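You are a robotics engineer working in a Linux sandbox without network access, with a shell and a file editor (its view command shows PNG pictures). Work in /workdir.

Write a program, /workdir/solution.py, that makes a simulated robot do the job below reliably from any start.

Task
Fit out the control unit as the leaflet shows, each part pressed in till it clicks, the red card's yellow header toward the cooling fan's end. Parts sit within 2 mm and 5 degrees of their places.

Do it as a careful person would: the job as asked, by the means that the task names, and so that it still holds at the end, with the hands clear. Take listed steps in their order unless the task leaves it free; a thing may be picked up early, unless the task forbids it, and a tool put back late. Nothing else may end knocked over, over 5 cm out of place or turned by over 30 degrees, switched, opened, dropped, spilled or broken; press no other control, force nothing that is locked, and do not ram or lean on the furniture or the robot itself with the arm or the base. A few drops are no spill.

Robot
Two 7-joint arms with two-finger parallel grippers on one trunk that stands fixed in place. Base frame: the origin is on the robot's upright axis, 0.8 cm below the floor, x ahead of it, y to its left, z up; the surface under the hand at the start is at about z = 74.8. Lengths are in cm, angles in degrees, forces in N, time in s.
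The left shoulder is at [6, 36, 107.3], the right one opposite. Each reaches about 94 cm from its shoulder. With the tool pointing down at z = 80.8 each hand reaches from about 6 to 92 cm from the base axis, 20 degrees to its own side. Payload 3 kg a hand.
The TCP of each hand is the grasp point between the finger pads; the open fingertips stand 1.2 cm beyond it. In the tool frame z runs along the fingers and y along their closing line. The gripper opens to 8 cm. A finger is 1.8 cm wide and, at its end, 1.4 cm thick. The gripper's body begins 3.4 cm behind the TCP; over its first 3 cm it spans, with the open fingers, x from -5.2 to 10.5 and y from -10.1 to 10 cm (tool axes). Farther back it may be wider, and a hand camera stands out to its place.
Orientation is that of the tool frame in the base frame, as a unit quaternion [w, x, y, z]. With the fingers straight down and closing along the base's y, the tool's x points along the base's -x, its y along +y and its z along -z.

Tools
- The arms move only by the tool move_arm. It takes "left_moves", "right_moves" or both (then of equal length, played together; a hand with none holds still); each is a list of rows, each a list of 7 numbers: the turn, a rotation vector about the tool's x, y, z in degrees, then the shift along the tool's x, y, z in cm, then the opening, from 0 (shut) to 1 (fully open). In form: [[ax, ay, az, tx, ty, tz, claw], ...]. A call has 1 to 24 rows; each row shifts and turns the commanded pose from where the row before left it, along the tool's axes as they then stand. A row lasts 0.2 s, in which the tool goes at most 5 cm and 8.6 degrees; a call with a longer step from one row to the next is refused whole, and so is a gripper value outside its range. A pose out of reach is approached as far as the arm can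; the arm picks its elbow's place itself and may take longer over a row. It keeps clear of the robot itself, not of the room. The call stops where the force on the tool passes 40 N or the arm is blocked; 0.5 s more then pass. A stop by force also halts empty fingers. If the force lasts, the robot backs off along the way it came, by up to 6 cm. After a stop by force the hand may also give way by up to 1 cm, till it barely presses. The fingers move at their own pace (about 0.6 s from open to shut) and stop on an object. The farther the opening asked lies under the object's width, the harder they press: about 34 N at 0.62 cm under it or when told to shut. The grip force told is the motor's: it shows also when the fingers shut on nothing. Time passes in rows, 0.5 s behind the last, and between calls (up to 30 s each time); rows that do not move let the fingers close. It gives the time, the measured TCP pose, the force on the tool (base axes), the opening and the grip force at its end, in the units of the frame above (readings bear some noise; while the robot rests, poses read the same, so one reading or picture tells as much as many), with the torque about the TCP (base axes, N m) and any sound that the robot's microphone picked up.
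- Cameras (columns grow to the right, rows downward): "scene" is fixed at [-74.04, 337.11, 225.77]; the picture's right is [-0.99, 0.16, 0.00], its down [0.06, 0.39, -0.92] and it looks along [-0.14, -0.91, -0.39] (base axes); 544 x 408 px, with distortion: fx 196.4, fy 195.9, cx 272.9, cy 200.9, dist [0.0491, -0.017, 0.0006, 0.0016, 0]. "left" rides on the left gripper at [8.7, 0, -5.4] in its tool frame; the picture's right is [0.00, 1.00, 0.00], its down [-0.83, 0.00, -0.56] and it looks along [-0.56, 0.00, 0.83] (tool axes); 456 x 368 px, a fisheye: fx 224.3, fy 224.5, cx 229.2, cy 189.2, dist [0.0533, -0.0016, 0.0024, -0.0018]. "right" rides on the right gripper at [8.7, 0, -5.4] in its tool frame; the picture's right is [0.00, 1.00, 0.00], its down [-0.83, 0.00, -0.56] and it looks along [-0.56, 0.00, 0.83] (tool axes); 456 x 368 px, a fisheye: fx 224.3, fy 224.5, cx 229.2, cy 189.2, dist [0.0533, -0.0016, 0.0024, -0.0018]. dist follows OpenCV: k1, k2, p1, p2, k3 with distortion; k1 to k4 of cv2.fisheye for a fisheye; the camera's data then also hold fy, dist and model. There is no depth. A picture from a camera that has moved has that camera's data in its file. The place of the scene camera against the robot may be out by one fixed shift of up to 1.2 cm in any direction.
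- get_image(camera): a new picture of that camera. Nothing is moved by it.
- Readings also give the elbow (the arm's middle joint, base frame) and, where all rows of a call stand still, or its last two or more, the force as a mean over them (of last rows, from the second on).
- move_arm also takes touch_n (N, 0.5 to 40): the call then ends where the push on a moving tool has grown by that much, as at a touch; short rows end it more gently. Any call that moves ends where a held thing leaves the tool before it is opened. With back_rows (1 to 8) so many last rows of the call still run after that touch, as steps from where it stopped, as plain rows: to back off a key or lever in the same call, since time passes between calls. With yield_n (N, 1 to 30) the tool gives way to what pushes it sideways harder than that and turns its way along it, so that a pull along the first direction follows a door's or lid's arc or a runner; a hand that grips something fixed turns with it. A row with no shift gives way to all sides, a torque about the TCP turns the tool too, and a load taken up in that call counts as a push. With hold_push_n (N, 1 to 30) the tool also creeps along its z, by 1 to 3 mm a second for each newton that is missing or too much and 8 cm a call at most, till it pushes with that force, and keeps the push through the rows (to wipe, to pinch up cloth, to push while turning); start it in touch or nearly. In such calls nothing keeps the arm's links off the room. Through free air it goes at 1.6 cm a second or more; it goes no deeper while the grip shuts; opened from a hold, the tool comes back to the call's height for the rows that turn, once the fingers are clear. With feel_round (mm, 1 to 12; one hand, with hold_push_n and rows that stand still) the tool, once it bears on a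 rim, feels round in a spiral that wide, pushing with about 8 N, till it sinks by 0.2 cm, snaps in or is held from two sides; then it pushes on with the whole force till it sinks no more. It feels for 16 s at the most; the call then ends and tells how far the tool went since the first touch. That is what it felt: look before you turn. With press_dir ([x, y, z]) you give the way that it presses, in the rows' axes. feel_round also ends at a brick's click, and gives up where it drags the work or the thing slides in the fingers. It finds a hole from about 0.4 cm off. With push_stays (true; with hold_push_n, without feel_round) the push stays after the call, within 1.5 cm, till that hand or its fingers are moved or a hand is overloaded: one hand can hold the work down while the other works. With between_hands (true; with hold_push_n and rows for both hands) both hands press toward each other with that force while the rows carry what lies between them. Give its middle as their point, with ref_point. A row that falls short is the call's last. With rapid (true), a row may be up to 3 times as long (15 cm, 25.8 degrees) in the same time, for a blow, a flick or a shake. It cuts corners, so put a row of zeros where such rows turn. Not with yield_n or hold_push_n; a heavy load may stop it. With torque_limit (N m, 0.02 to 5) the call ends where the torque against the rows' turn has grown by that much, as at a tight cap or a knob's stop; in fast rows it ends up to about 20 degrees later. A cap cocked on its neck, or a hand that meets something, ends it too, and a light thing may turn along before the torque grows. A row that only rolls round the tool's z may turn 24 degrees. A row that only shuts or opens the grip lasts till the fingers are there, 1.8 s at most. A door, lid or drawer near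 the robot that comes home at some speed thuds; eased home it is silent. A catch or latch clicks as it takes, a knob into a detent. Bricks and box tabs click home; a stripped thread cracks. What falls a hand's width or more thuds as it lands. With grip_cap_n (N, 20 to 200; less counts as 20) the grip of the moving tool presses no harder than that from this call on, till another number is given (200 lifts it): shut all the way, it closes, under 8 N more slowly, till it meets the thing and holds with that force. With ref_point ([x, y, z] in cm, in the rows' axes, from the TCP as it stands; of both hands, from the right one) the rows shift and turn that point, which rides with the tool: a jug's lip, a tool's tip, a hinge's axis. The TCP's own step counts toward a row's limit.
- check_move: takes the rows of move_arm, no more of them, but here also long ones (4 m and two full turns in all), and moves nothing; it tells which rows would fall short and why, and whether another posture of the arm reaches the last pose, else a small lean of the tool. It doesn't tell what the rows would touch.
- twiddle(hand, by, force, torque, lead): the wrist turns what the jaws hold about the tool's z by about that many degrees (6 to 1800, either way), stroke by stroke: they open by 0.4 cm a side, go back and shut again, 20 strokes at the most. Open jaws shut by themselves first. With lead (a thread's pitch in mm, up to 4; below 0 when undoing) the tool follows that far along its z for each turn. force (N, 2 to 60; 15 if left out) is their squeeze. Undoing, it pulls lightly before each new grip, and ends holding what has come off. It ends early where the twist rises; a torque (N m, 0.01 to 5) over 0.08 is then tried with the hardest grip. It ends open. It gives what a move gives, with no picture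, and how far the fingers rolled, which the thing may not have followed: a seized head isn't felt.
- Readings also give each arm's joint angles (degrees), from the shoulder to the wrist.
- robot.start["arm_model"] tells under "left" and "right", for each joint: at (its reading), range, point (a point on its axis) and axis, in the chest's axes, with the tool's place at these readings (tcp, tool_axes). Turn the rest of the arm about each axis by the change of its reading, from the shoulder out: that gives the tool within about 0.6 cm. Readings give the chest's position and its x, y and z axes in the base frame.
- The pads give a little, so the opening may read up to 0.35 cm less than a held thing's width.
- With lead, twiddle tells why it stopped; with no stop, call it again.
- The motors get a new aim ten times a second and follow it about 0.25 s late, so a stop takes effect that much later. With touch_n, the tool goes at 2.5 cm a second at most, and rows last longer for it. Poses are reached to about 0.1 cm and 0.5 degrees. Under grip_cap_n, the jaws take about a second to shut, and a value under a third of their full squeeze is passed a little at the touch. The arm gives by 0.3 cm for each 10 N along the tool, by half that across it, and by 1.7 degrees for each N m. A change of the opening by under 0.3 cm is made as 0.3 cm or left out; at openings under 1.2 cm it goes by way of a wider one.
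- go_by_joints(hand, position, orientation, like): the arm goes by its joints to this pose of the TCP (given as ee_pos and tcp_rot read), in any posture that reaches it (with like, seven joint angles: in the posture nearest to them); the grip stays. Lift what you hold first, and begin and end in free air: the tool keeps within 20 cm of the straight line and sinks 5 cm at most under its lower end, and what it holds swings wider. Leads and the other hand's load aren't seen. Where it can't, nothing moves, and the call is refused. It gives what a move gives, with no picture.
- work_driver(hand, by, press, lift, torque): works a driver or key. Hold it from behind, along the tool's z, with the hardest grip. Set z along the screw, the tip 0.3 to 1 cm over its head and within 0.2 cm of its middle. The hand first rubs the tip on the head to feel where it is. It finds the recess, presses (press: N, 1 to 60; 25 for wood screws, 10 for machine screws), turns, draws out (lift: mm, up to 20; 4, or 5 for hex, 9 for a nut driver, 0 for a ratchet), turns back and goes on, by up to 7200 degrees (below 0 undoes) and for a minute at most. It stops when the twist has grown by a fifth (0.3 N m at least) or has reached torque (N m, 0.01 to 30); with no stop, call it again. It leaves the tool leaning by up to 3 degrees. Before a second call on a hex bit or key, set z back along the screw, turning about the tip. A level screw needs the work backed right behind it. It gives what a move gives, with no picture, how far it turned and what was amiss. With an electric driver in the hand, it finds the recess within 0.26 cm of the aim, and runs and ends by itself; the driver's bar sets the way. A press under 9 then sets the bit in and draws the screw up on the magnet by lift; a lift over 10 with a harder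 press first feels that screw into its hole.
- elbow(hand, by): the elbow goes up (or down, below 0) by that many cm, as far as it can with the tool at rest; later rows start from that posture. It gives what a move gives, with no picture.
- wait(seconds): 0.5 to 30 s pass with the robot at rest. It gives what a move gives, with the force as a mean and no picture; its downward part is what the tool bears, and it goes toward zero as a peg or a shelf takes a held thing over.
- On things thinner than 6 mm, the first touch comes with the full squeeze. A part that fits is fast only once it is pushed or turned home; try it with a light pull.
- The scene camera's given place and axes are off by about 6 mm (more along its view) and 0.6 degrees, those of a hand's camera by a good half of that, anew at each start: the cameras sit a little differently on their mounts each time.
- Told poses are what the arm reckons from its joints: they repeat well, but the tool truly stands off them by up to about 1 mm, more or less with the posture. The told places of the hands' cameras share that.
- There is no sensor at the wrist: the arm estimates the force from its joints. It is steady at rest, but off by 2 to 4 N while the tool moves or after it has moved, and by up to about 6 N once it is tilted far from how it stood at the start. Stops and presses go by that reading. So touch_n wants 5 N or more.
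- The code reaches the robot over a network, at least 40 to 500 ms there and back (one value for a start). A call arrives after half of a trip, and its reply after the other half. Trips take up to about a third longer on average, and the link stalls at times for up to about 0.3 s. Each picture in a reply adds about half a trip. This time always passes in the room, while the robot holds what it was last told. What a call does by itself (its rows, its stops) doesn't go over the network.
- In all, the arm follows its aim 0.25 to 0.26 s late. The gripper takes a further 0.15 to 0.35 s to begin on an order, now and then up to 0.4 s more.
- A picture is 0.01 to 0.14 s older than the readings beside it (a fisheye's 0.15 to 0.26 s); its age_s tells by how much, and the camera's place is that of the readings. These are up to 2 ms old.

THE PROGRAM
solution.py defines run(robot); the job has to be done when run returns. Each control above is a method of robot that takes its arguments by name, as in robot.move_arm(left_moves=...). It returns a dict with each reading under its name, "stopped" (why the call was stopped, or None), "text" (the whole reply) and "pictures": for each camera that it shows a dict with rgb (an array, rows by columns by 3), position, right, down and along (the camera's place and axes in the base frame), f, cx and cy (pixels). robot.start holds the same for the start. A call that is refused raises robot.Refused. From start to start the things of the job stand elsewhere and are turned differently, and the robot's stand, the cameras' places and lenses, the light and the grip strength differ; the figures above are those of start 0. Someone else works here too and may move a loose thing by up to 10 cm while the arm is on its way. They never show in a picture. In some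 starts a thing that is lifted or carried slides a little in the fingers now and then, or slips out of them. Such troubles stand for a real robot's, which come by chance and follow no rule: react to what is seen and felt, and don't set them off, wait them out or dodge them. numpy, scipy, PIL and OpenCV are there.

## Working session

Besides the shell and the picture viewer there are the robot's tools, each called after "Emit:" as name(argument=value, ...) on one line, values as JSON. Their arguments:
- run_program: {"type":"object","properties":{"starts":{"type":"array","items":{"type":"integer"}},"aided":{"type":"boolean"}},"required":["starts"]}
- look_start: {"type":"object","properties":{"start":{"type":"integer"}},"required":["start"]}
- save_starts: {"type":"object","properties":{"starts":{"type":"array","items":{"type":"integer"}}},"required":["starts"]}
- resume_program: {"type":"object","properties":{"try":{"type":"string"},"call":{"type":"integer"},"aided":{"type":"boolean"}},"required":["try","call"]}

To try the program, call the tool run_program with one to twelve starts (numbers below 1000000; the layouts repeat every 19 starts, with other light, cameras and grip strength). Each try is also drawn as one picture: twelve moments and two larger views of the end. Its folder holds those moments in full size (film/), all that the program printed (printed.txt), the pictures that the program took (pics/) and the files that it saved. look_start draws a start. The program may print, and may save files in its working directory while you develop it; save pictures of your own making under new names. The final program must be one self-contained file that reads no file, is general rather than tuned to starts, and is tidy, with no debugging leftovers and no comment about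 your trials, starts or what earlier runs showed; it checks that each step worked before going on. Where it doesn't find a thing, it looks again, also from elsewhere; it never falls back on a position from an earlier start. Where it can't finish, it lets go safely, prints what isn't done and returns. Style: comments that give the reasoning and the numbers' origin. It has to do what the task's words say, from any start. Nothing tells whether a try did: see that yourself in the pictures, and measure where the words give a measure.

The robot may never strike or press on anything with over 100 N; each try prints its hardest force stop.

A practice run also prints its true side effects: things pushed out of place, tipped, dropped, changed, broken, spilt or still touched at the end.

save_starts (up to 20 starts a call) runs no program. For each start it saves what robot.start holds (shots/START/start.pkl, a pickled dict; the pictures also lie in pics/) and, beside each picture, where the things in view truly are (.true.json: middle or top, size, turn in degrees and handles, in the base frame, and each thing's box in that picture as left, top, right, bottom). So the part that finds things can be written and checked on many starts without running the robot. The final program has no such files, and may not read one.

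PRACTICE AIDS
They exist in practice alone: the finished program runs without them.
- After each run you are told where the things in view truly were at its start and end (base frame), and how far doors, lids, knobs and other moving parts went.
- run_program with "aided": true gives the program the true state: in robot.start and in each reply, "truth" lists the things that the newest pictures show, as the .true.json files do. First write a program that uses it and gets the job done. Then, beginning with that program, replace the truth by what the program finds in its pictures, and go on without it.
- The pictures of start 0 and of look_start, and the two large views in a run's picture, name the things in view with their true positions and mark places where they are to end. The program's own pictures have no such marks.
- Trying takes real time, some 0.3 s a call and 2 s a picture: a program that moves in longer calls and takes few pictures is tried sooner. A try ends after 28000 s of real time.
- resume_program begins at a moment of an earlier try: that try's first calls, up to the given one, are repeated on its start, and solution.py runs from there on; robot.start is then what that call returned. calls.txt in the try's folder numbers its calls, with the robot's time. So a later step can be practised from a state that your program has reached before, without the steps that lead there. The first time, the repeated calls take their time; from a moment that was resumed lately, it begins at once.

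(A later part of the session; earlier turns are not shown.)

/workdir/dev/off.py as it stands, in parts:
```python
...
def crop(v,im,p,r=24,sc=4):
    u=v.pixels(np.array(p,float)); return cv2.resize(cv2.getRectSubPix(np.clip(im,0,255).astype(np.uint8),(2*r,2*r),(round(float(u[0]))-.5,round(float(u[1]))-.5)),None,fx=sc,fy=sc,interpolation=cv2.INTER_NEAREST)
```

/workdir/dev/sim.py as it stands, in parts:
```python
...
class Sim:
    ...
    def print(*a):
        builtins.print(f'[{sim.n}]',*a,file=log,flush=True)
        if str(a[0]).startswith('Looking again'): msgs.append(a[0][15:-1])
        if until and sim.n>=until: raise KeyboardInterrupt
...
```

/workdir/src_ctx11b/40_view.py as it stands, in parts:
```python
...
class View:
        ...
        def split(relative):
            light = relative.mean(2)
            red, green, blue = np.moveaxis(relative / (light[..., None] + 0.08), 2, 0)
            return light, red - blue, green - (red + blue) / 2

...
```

Emit:
resume_program(try="046_start260", call=821, aided=true)

```text
start 260: the program ran to its end; ended at 1919 s after 9 calls; force stops 1, the hardest at 73 N; side effects: none; picture: runs/053_start260/film.png
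truly, at the start (base frame, cm): control chassis middle [54.7, 12.8, 76.5], turned -78.0 degrees; plug-in relay middle [40.2, 34.0, 75.5], turned -112.0 degrees; plug-in relay middle [37.6, 26.9, 75.5], turned -16.0 degrees; plug-in relay middle [69.0, 21.8, 75.5], turned 170.0 degrees; cartridge fuse middle [52.8, 43.7, 75.0], turned -43.0 degrees; cartridge fuse middle [53.6, 32.4, 75.0], turned -161.0 degrees; cartridge fuse middle [31.0, 20.7, 75.0], turned -58.0 degrees; three-way terminal block middle [64.9, 33.8, 75.1], turned -113.0 degrees; five-way terminal block middle [41.6, -1.4, 75.1], turned 19.0 degrees; two-way terminal block middle [42.7, 9.7, 75.1], turned -47.0 degrees; four-way terminal block middle [57.6, 37.0, 75.1], turned 81.0 degrees; encoder module middle [54.3, -6.4, 75.1], turned -118.0 degrees; cooling fan middle [62.3, -23.8, 75.2], turned 142.0 degrees; board pillar middle [49.1, -13.3, 75.0], turned -54.0 degrees; board pillar middle [32.0, 15.5, 75.0], turned 152.0 degrees; board pillar middle [34.7, 6.3, 75.0], turned -11.0 degrees
truly, at the end (base frame, cm): control chassis middle [54.7, 12.8, 76.5], turned -78.0 degrees; plug-in relay middle [58.3, 26.3, 78.2], turned -78.0 degrees; plug-in relay middle [59.3, 21.8, 78.2], turned -78.0 degrees; plug-in relay middle [60.3, 17.1, 78.2], turned 103.0 degrees; cartridge fuse middle [51.9, 25.4, 77.6], turned 102.0 degrees; cartridge fuse middle [52.7, 21.9, 77.6], turned 103.0 degrees; cartridge fuse middle [53.5, 18.3, 77.6], turned -78.0 degrees; three-way terminal block middle [45.1, 22.4, 77.6], turned -78.0 degrees; five-way terminal block middle [46.6, 15.3, 77.6], turned -78.0 degrees; two-way terminal block middle [48.5, 7.9, 77.6], turned -78.0 degrees; four-way terminal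 block middle [57.6, 37.0, 75.1], turned 81.0 degrees; encoder module middle [61.4, 12.0, 78.4], turned 102.0 degrees; cooling fan middle [63.0, 3.9, 79.0], turned -168.0 degrees; board pillar middle [53.9, 11.4, 77.7], turned 144.0 degrees; board pillar middle [32.4, 16.3, 75.0], turned -119.0 degrees; board pillar middle [34.7, 6.3, 75.0], turned -11.0 degrees
NOT SEEN logic card
relay:1.2/-0.7 relay:0.9/-0.7 relay:1.1/-0.7 encod:1.1/-0.7 cooli:0.4/-0.4 fuse:1.5/-0.7 fuse:0.8/-0.7 fuse:1.0/-0.7 pilla:26.4/-0.6 pilla:95.7/-0.6 pilla:9.2/-0.6 pilla:92.4/-0.6 three:3.3/-0.7 five-:3.3/-0.7 two-w:3.8/-0.7 four-:366.5/-18.7
16 parts; worst across 366.5 mm, height 18.7 mm, turn 21 deg, tilt 90 deg
```

Emit:
resume_program(try="046_start261", call=1001, aided=true)

```text
start 261: the program ran to its end; ended at 2327 s after 9 calls; force stops 0; side effects: none; picture: runs/054_start261/film.png
truly, at the start (base frame, cm): control chassis middle [48.4, 21.7, 76.8], turned -89.0 degrees; plug-in relay middle [47.9, 43.2, 75.8], turned -59.0 degrees; plug-in relay middle [55.9, 47.8, 75.8], turned 69.0 degrees; plug-in relay middle [54.1, 57.5, 75.8], turned -37.0 degrees; cartridge fuse middle [69.4, 21.5, 75.4], turned 106.0 degrees; cartridge fuse middle [38.6, 55.1, 75.4], turned -97.0 degrees; cartridge fuse middle [39.7, 43.2, 75.4], turned 116.0 degrees; three-way terminal block middle [63.0, 24.6, 75.6], turned 86.0 degrees; five-way terminal block middle [32.5, 40.2, 75.6], turned 93.0 degrees; two-way terminal block middle [65.5, 38.2, 75.6], turned 138.0 degrees; four-way terminal block middle [48.4, -0.3, 75.6], turned -26.0 degrees; encoder module middle [65.0, -8.0, 75.6], turned -33.0 degrees; cooling fan middle [77.5, 6.4, 75.6], turned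 -37.0 degrees; board pillar middle [70.7, 1.1, 75.4], turned 134.0 degrees; board pillar middle [34.5, -4.0, 75.4], turned 17.0 degrees; board pillar middle [65.2, -2.3, 75.4], turned -174.0 degrees
truly, at the end (base frame, cm): 
NOT SEEN logic card
relay:1.1/+0.2 relay:0.3/+0.2 relay:0.8/+0.2 encod:0.4/+0.2 cooli:0.1/+0.4 fuse:1.2/+0.2 fuse:1.1/+0.2 fuse:0.6/+0.2 pilla:0.6/+0.2 pilla:0.9/+0.2 pilla:0.4/+0.2 pilla:1.0/+0.2 three:0.4/+0.2 five-:0.6/+0.2 two-w:299.7/-17.8 four-:521.9/-17.8
16 parts; worst across 521.9 mm, height 17.8 mm, turn 31 deg, tilt 90 deg
```

Emit:
resume_program(try="046_start262", call=758, aided=true)

```text
start 262: the program ran to its end; ended at 1953 s after 9 calls; force stops 1, the hardest at 42 N; side effects: none; picture: runs/055_start262/film.png
truly, at the start (base frame, cm): control chassis middle [49.3, 16.7, 77.1], turned 103.0 degrees; plug-in relay middle [66.3, 30.0, 76.1], turned 9.0 degrees; plug-in relay middle [62.0, 37.2, 76.1], turned 140.0 degrees; plug-in relay middle [31.5, 34.1, 76.1], turned 62.0 degrees; cartridge fuse middle [54.8, 38.1, 75.6], turned 141.0 degrees; cartridge fuse middle [33.5, 48.8, 75.6], turned 163.0 degrees; cartridge fuse middle [65.0, 13.9, 75.6], turned -172.0 degrees; three-way terminal block middle [58.2, 48.5, 75.7], turned -100.0 degrees; five-way terminal block middle [38.8, 41.3, 75.7], turned 141.0 degrees; two-way terminal block middle [34.2, -1.7, 75.7], turned -104.0 degrees; four-way terminal block middle [48.6, 39.0, 75.7], turned -163.0 degrees; encoder module middle [62.9, -23.2, 75.7], turned 126.0 degrees; cooling fan middle [59.2, -7.2, 75.8], turned 64.0 degrees; board pillar middle [32.4, 22.0, 75.6], turned 30.0 degrees; board pillar middle [50.0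, -3.8, 75.6], turned -38.0 degrees; board pillar middle [67.7, 1.6, 75.6], turned -110.0 degrees
truly, at the end (base frame, cm): control chassis middle [49.3, 16.7, 77.1], turned 103.0 degrees; plug-in relay middle [43.4, 12.0, 78.8], turned 103.0 degrees; plug-in relay middle [44.5, 7.3, 78.8], turned 102.0 degrees; plug-in relay middle [45.5, 2.6, 78.9], turned -78.0 degrees; cartridge fuse middle [52.2, 3.5, 78.3], turned -77.0 degrees; cartridge fuse middle [51.4, 7.2, 78.3], turned 103.0 degrees; cartridge fuse middle [50.6, 10.9, 78.3], turned 103.0 degrees; three-way terminal block middle [59.1, 6.7, 78.2], turned -77.0 degrees; five-way terminal block middle [57.4, 14.1, 78.2], turned 103.0 degrees; two-way terminal block middle [55.7, 21.5, 78.2], turned -77.0 degrees; four-way terminal block middle [54.1, 28.8, 78.2], turned -77.0 degrees; encoder module middle [42.2, 17.3, 79.1], turned 102.0 degrees; cooling fan middle [40.6, 25.8, 79.7], turned -168.0 degrees; logic card middle [48.2, 22.5, 80.1], turned 103.0 degrees; leaflet middle [78.0, 33.9, 88.5], turned -85.0 degrees; card rest middle [49.7, -15.7, 75.7], turned -81.0 degrees
relay:1.9/+0.6 relay:1.0/+0.6 relay:1.1/+0.6 encod:0.9/+0.6 cooli:0.6/+0.1 fuse:1.4/+0.6 fuse:0.9/+0.6 fuse:0.4/+0.6 pilla:0.2/+0.7 pilla:37.0/+0.7 pilla:0.6/+0.7 pilla:0.3/+0.7 logic:0.4/+0.8 three:0.8/+0.6 five-:0.5/+0.6 two-w:0.3/+0.6 four-:1.1/+0.6
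17 parts; worst across 37.0 mm, height 0.8 mm, turn 1 deg, tilt 2 deg
```

Emit:
resume_program(try="046_start263", call=761, aided=true)

```text
start 263: the program ran to its end; ended at 1645 s after 9 calls; force stops 1, the hardest at 42 N; side effects: none; picture: runs/056_start263/film.png
truly, at the start (base frame, cm): control chassis middle [52.4, -9.9, 75.4], turned -94.0 degrees; plug-in relay middle [39.3, -17.0, 74.4], turned 11.0 degrees; plug-in relay middle [46.2, 24.6, 74.4], turned 142.0 degrees; plug-in relay middle [60.7, 13.2, 74.4], turned -135.0 degrees; cartridge fuse middle [64.6, 7.9, 74.0], turned 38.0 degrees; cartridge fuse middle [62.4, 27.2, 74.0], turned 126.0 degrees; cartridge fuse middle [47.5, 19.1, 74.0], turned 17.0 degrees; three-way terminal block middle [31.2, 8.2, 74.1], turned -126.0 degrees; five-way terminal block middle [50.0, 31.8, 74.1], turned -124.0 degrees; two-way terminal block middle [68.9, 1.4, 74.1], turned 96.0 degrees; four-way terminal block middle [53.3, 15.7, 74.1], turned -64.0 degrees; encoder module middle [54.1, -42.5, 74.1], turned 161.0 degrees; cooling fan middle [34.2, -24.3, 74.2], turned 71.0 degrees; board pillar middle [60.1, -31.8, 74.0], turned -113.0 degrees; board pillar middle [68.2, -6.8, 74.0], turned -143.0 degrees; board pillar middle [37.5, -5.6, 74.0], turned -81.0 degrees
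truly, at the end (base frame, cm): control chassis middle [52.4, -9.9, 75.4], turned -94.0 degrees; plug-in relay middle [59.2, 1.3, 76.9], turned 86.0 degrees; plug-in relay middle [58.9, -3.1, 76.9], turned 86.0 degrees; plug-in relay middle [58.6, -7.5, 76.9], turned 86.0 degrees; cartridge fuse middle [53.2, 2.2, 76.4], turned 86.0 degrees; cartridge fuse middle [53.0, -1.2, 76.4], turned 86.0 degrees; cartridge fuse middle [52.7, -4.6, 76.4], turned 86.0 degrees; three-way terminal block middle [46.6, 1.2, 76.3], turned 86.0 degrees; five-way terminal block middle [46.1, -5.6, 76.3], turned -94.0 degrees; two-way terminal block middle [45.6, -12.3, 76.3], turned -94.0 degrees; four-way terminal block middle [45.1, -19.1, 76.3], turned 86.0 degrees; encoder module middle [58.2, -12.3, 77.1], turned -94.0 degrees; cooling fan middle [57.5, -20.0, 77.7], turned -94.0 degrees; board pillar middle [50.5, -10.7, 76.5], turned -57.0 degrees; board pillar middle [53.7, -11.0, 76.5], turned 170.0 degrees; logic card middle [51.8, -15.2, 78.1], turned -94.0 degrees
relay:0.5/-0.4 relay:0.2/-0.4 relay:0.8/-0.4 encod:0.7/-0.4 cooli:0.5/+0.2 fuse:0.6/-0.4 fuse:0.2/-0.4 fuse:0.7/-0.4 pilla:0.9/+0.5 pilla:0.9/+0.5 pilla:0.4/+0.5 pilla:32.2/+0.5 logic:0.4/+0.3 three:0.4/+0.6 five-:0.2/+0.6 two-w:0.5/+0.6 four-:0.7/+0.6
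17 parts; worst across 32.2 mm, height 0.6 mm, turn 0 deg, tilt 2 deg
```

Emit:
resume_program(try="046_start264", call=792, aided=true)

```text
start 264: the program ran to its end; ended at 1898 s after 9 calls; force stops 1, the hardest at 41 N; side effects: none; picture: runs/057_start264/film.png
truly, at the start (base frame, cm): control chassis middle [68.2, 7.1, 77.0], turned -86.0 degrees; plug-in relay middle [70.3, 43.2, 76.0], turned 20.0 degrees; plug-in relay middle [43.6, 17.6, 76.0], turned 7.0 degrees; plug-in relay middle [61.3, 32.3, 76.0], turned 123.0 degrees; cartridge fuse middle [78.0, 26.5, 75.5], turned 160.0 degrees; cartridge fuse middle [72.0, 31.8, 75.5], turned -135.0 degrees; cartridge fuse middle [69.3, 37.5, 75.5], turned -88.0 degrees; three-way terminal block middle [77.4, 34.2, 75.7], turned -166.0 degrees; five-way terminal block middle [50.0, -10.5, 75.7], turned 47.0 degrees; two-way terminal block middle [50.2, 11.7, 75.7], turned -88.0 degrees; four-way terminal block middle [59.6, 50.0, 75.7], turned 178.0 degrees; encoder module middle [58.7, -26.3, 75.7], turned 75.0 degrees; cooling fan middle [79.8, -18.2, 75.7], turned -64.0 degrees; board pillar middle [84.2, -1.2, 75.5], turned -28.0 degrees; board pillar middle [50.1, 2.8, 75.5], turned 122.0 degrees; board pillar middle [55.6, 3.1, 75.5], turned 106.0 degrees
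truly, at the end (base frame, cm): control chassis middle [68.2, 7.2, 77.0], turned -86.0 degrees; plug-in relay middle [73.7, 20.2, 78.7], turned -84.0 degrees; plug-in relay middle [74.0, 15.4, 78.7], turned -86.0 degrees; plug-in relay middle [74.4, 10.7, 78.7], turned 94.0 degrees; cartridge fuse middle [67.2, 20.2, 78.1], turned -86.0 degrees; cartridge fuse middle [67.5, 16.6, 78.2], turned 94.0 degrees; cartridge fuse middle [67.7, 12.9, 78.1], turned 95.0 degrees; three-way terminal block middle [60.2, 18.1, 78.0], turned -87.0 degrees; five-way terminal block middle [60.8, 10.8, 78.0], turned -86.0 degrees; two-way terminal block middle [61.3, 3.5, 78.0], turned 94.0 degrees; four-way terminal block middle [61.8, -3.8, 78.0], turned -85.0 degrees; encoder module middle [74.7, 5.5, 79.0], turned -87.0 degrees; cooling fan middle [75.2, -2.8, 79.5], turned 94.0 degrees; board pillar middle [69.8, 6.2, 78.2], turned 0.0 degrees; board pillar middle [66.3, 6.0, 78.2], turned 154.0 degrees; logic card middle [68.4, 1.4, 79.9], turned -86.0 degrees
relay:1.0/+0.2 relay:1.5/+0.2 relay:1.0/+0.2 encod:1.4/+0.2 cooli:0.1/+0.3 fuse:1.0/+0.2 fuse:0.4/+0.2 fuse:1.1/+0.2 pilla:0.8/+0.3 pilla:0.7/+0.3 pilla:0.2/+0.3 pilla:0.5/+0.3 logic:0.4/+0.1 three:1.3/+0.2 five-:0.8/+0.2 two-w:0.7/+0.2 four-:0.7/+0.2
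17 parts; worst across 1.5 mm, height 0.3 mm, turn 2 deg, tilt 2 deg
```

Emit:
resume_program(try="046_start265", call=782, aided=true)

```text
start 265: the program ran to its end; ended at 1862 s after 9 calls; force stops 0; side effects: none; picture: runs/058_start265/film.png
truly, at the start (base frame, cm): control chassis middle [68.6, -11.7, 76.7], turned -96.0 degrees; plug-in relay middle [84.0, -10.8, 75.6], turned -142.0 degrees; plug-in relay middle [73.1, 16.0, 75.6], turned -141.0 degrees; plug-in relay middle [56.6, 17.3, 75.6], turned -33.0 degrees; cartridge fuse middle [80.3, 7.5, 75.1], turned -126.0 degrees; cartridge fuse middle [62.4, 20.6, 75.1], turned -2.0 degrees; cartridge fuse middle [65.9, 31.3, 75.1], turned -38.0 degrees; three-way terminal block middle [54.4, -11.5, 75.3], turned -25.0 degrees; five-way terminal block middle [52.6, -4.9, 75.3], turned -38.0 degrees; two-way terminal block middle [87.8, 16.0, 75.3], turned 131.0 degrees; four-way terminal block middle [53.8, 3.4, 75.3], turned 118.0 degrees; encoder module middle [77.5, -52.9, 75.3], turned -105.0 degrees; cooling fan middle [49.5, -22.2, 75.3], turned -70.0 degrees; board pillar middle [59.5, 10.7, 75.1], turned -166.0 degrees; board pillar middle [72.0, 8.2, 75.1], turned 129.0 degrees; board pillar middle [69.6, -35.2, 75.1], turned 129.0 degrees
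truly, at the end (base frame, cm): control chassis middle [68.6, -11.7, 76.7], turned -96.0 degrees; plug-in relay middle [75.5, -9.2, 78.4], turned 84.0 degrees; plug-in relay middle [76.0, -4.5, 78.3], turned 84.0 degrees; plug-in relay middle [76.6, 0.2, 78.3], turned 84.0 degrees; cartridge fuse middle [70.1, 1.5, 77.8], turned 84.0 degrees; cartridge fuse middle [69.7, -2.2, 77.8], turned 85.0 degrees; cartridge fuse middle [69.3, -5.9, 77.8], turned 83.0 degrees; three-way terminal block middle [62.7, 0.7, 77.7], turned -96.0 degrees; five-way terminal block middle [61.9, -6.7, 77.7], turned 84.0 degrees; two-way terminal block middle [61.0, -14.1, 77.7], turned -97.0 degrees; four-way terminal block middle [60.2, -21.5, 77.7], turned -97.0 degrees; encoder module middle [74.9, -14.6, 78.5], turned -96.0 degrees; cooling fan middle [73.7, -23.0, 79.2], turned 84.0 degrees; board pillar middle [66.5, -12.5, 77.8], turned 143.0 degrees; board pillar middle [65.4, -22.0, 77.8], turned -37.0 degrees; board pillar middle [70.1, -12.9, 77.8], turned -36.0 degrees
NOT SEEN logic card
relay:1.5/-0.1 relay:0.4/-0.1 relay:0.2/-0.1 encod:1.0/-0.1 cooli:1.5/-0.3 fuse:1.1/-0.1 fuse:1.0/-0.1 fuse:0.9/-0.1 pilla:0.3/-0.0 pilla:0.9/-0.0 pilla:0.5/-0.0 pilla:1.0/-0.0 three:0.7/-0.1 five-:0.5/-0.1 two-w:0.8/-0.1 four-:1.0/-0.1
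16 parts; worst across 1.5 mm, height 0.3 mm, turn 1 deg, tilt 2 deg
```

```bash
cd /workdir && cp final_a.py.bak solution.py && md5sum solution.py runs/046_start265/solution.py && python3 -c "import ast;ast.parse(open('solution.py').read())" && wc -l solution.py
```

```text
201518f0986d4dbb818112264186209e  solution.py
201518f0986d4dbb818112264186209e  runs/046_start265/solution.py
2408 solution.py
```

```bash
cd /workdir && python3 - <<'E'
import glob,os
from PIL import Image, ImageDraw
def pics(d): return sorted(glob.glob(d+"/pics/*.png"),key=lambda p:(int(os.path.basename(p).split("_")[0]),p))
M=Image.new("RGB",(456*4,368*3))
for i,s in enumerate(range(254,266)):
    d=[x for x in glob.glob(f"runs/*_start{s}") if not x.startswith("runs/046")][-1]
    p=pics(d)[-1]; im=Image.open(p).convert("RGB"); ImageDraw.Draw(im).text((60,4),"replay "+p[5:],fill="yellow")
    M.paste(im,(456*(i%4),368*(i//4)))
M.save("/tmp/replays.png")
M=Image.new("RGB",(912*2,736*2))
for r,(s,rep) in enumerate(((260,"053"),(261,"054"))):
    for c,d in enumerate((f"runs/046_start{s}",f"runs/{rep}_start{s}")):
        p=pics(d)[-1]; im=Image.open(p).convert("RGB").resize((912,736),Image.LANCZOS); ImageDraw.Draw(im).text((120,4),p,fill="yellow"); M.paste(im,(912*c,736*r))
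M.save("/tmp/cmp.png")
# where do the replayed clocks part from the original ones?
for s in range(254,266):
    d=[x for x in glob.glob(f"runs/*_start{s}") if not x.startswith("runs/046")][-1]
    a=[l.split() for l in open(f"runs/046_start{s}/calls.txt")]; b=[l.split() for l in open(d+"/calls.txt")]
    A={x[0]:float(x[1]) for x in a}; diff=[(x[0],round(float(x[1])-A[x[0]],1)) for x in b if x[0] in A]
    first=next((x for x in diff if abs(x[1])>0.35),None)
    print(s,len(a),len(b),"first clock gap",first,"last",diff[-1:] )
E
stat -c '%y %n' runs/045_start253/printed.txt final_a.py.bak runs/046_start2*/solution.py runs/046_start2*/printed.txt runs/04[78]*/printed.txt | sort | cut -c1-19,36-
```

```text
254 916 925 first clock gap None last [('916', 0.0)]
255 695 704 first clock gap None last [('695', 0.0)]
256 758 767 first clock gap None last [('758', 0.0)]
257 886 895 first clock gap None last [('886', 0.0)]
258 944 953 first clock gap None last [('944', 0.0)]
259 690 699 first clock gap None last [('690', 0.0)]
260 821 830 first clock gap ('429', 0.6) last [('821', 13.6)]
261 1001 1010 first clock gap ('821', -0.7) last [('1001', -1.6)]
262 758 767 first clock gap None last [('758', 0.0)]
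263 761 770 first clock gap None last [('761', 0.0)]
264 792 801 first clock gap None last [('792', 0.0)]
265 782 791 first clock gap None last [('782', 0.0)]
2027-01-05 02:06:54 runs/045_start253/printed.txt
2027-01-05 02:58:52 final_a.py.bak
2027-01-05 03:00:52 runs/046_start255/solution.py
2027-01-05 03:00:58 runs/046_start259/solution.py
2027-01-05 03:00:58 runs/046_start256/solution.py
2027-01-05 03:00:58 runs/046_start260/solution.py
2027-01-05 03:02:36 runs/046_start265/solution.py
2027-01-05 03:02:41 runs/046_start262/solution.py
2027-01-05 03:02:42 runs/046_start254/solution.py
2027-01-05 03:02:46 runs/046_start263/solution.py
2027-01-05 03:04:28 runs/046_start257/solution.py
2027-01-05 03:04:32 runs/046_start264/solution.py
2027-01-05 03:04:39 runs/046_start258/solution.py
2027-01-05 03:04:41 runs/046_start261/solution.py
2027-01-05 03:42:15 runs/046_start259/printed.txt
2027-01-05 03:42:52 runs/046_start256/printed.txt
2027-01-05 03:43:50 runs/046_start263/printed.txt
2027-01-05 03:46:05 runs/046_start255/printed.txt
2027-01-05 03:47:13 runs/046_start260/printed.txt
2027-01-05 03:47:52 runs/046_start265/printed.txt
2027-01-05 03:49:55 runs/046_start262/printed.txt
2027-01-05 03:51:20 runs/046_start254/printed.txt
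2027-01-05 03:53:37 runs/046_start264/printed.txt
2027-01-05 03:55:06 runs/046_start257/printed.txt
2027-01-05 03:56:33 runs/046_start258/printed.txt
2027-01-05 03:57:18 runs/046_start261/printed.txt
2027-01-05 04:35:07 runs/047_start254/printed.txt
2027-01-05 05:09:15 runs/048_start255/printed.txt
```

View /tmp/cmp.png

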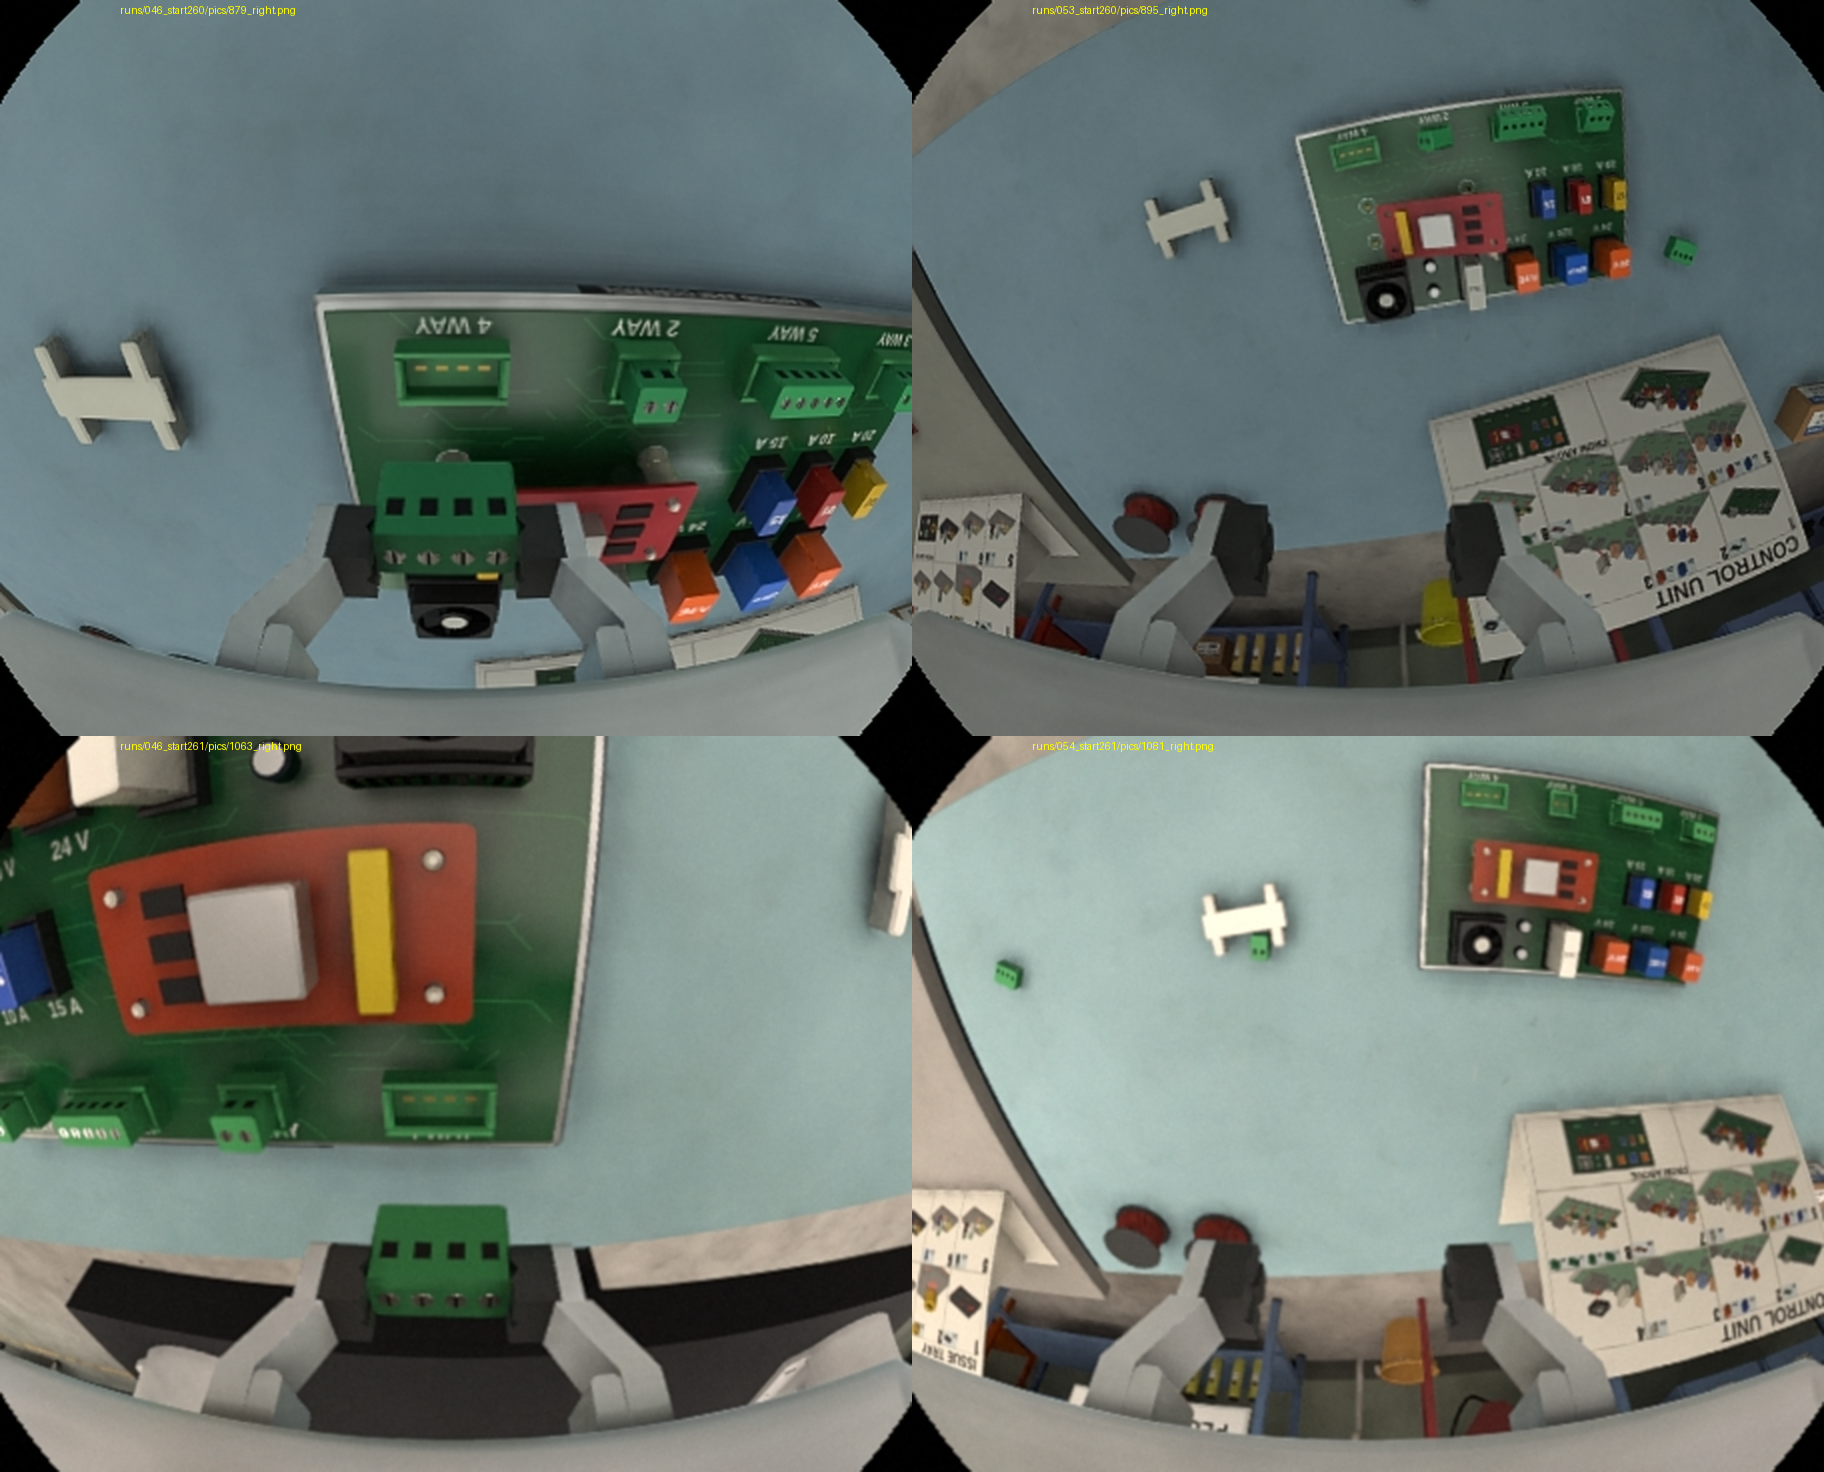

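View /tmp/replays.png

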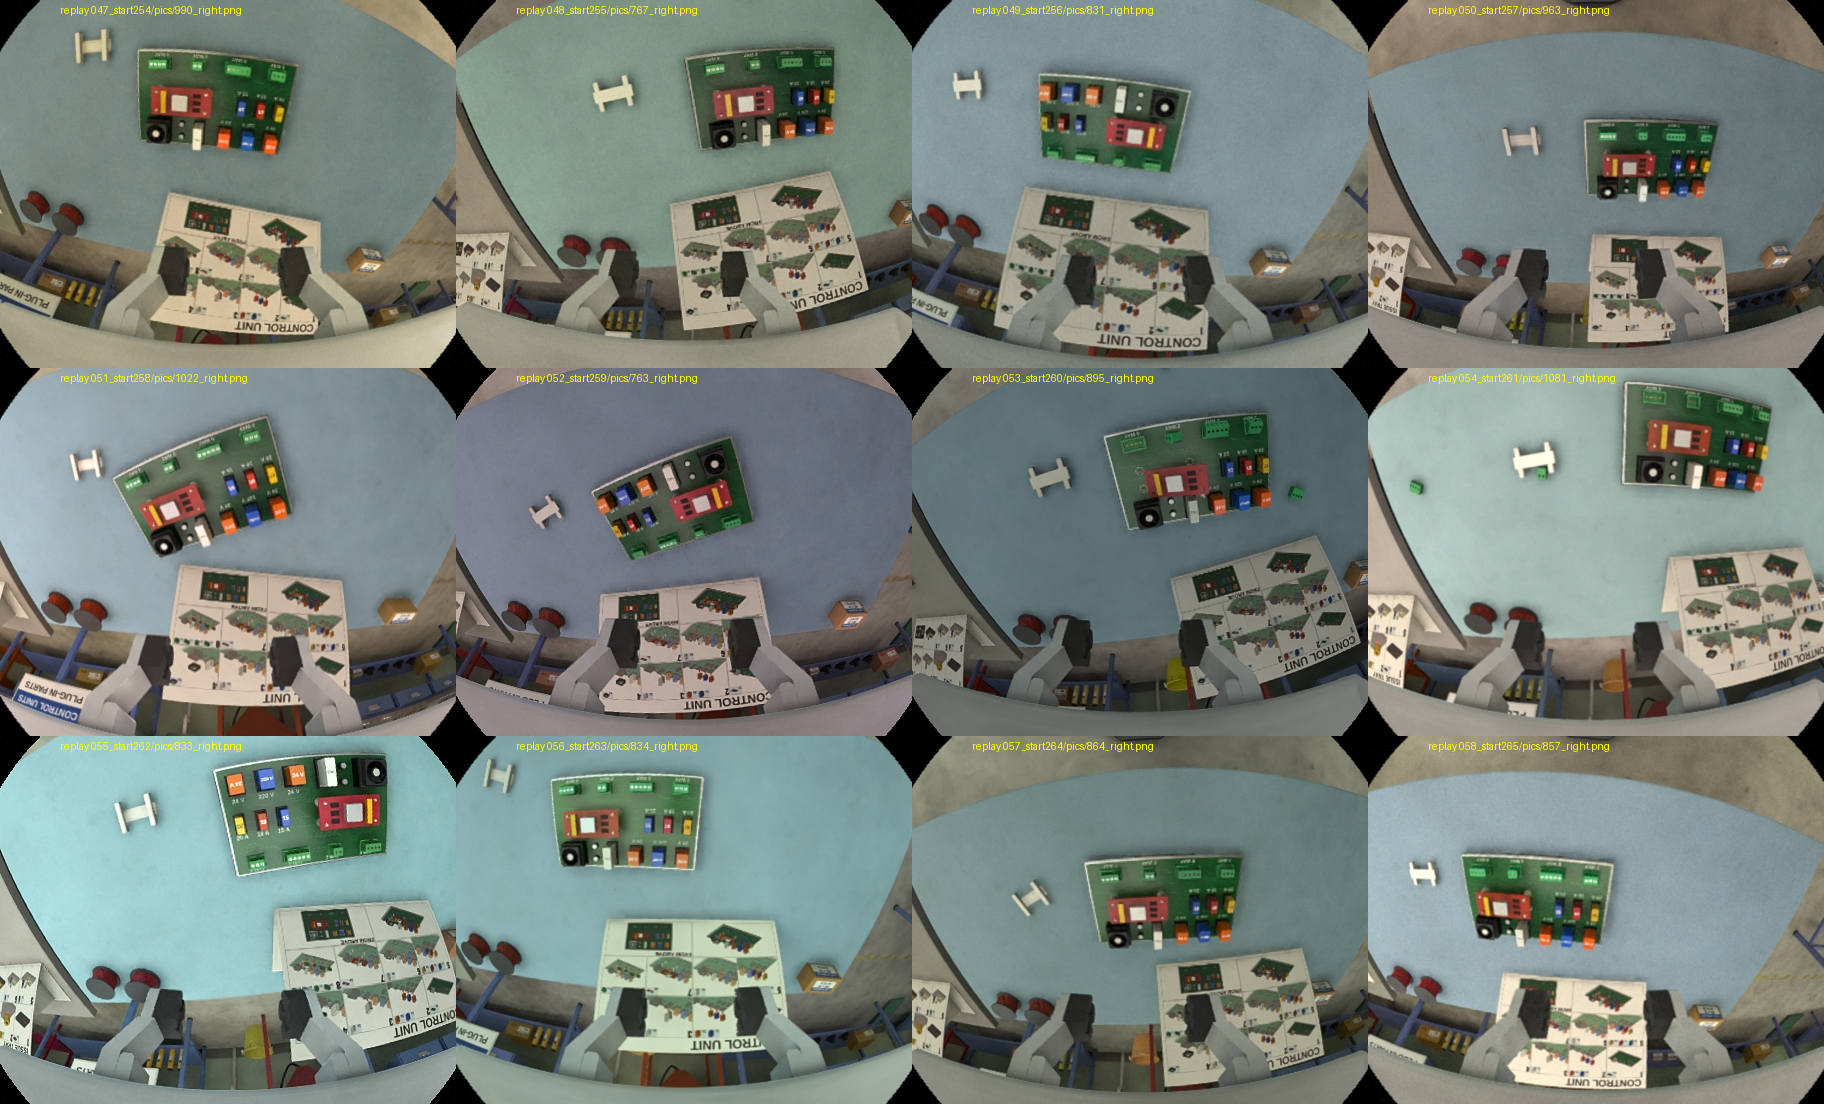

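```bash
cd /workdir && md5sum solution.py && python3 - <<'E'
import glob,os
from PIL import Image, ImageDraw
def pics(d): return sorted(glob.glob(d+"/pics/*.png"),key=lambda p:(int(os.path.basename(p).split("_")[0]),p))
at={254:(182,102),255:(288,102),256:(224,134),257:(261,166),258:(174,142),259:(246,138),262:(349,77),263:(136,88),264:(226,177),265:(139,168)}
M=Image.new("RGB",(450*4,350*3))
for i,(s,(x,y)) in enumerate(at.items()):
    d=[q for q in glob.glob(f"runs/*_start{s}") if not q.startswith("runs/046")][-1]
    im=Image.open(pics(d)[-1]).convert("RGB").crop((x-45,y-35,x+45,y+35)).resize((450,350),Image.LANCZOS); ImageDraw.Draw(im).text((4,4),str(s),fill="yellow")
    M.paste(im,(450*(i%4),350*(i//4)))
M.save("/tmp/cards.png")
E
```

```text
201518f0986d4dbb818112264186209e  solution.py
```

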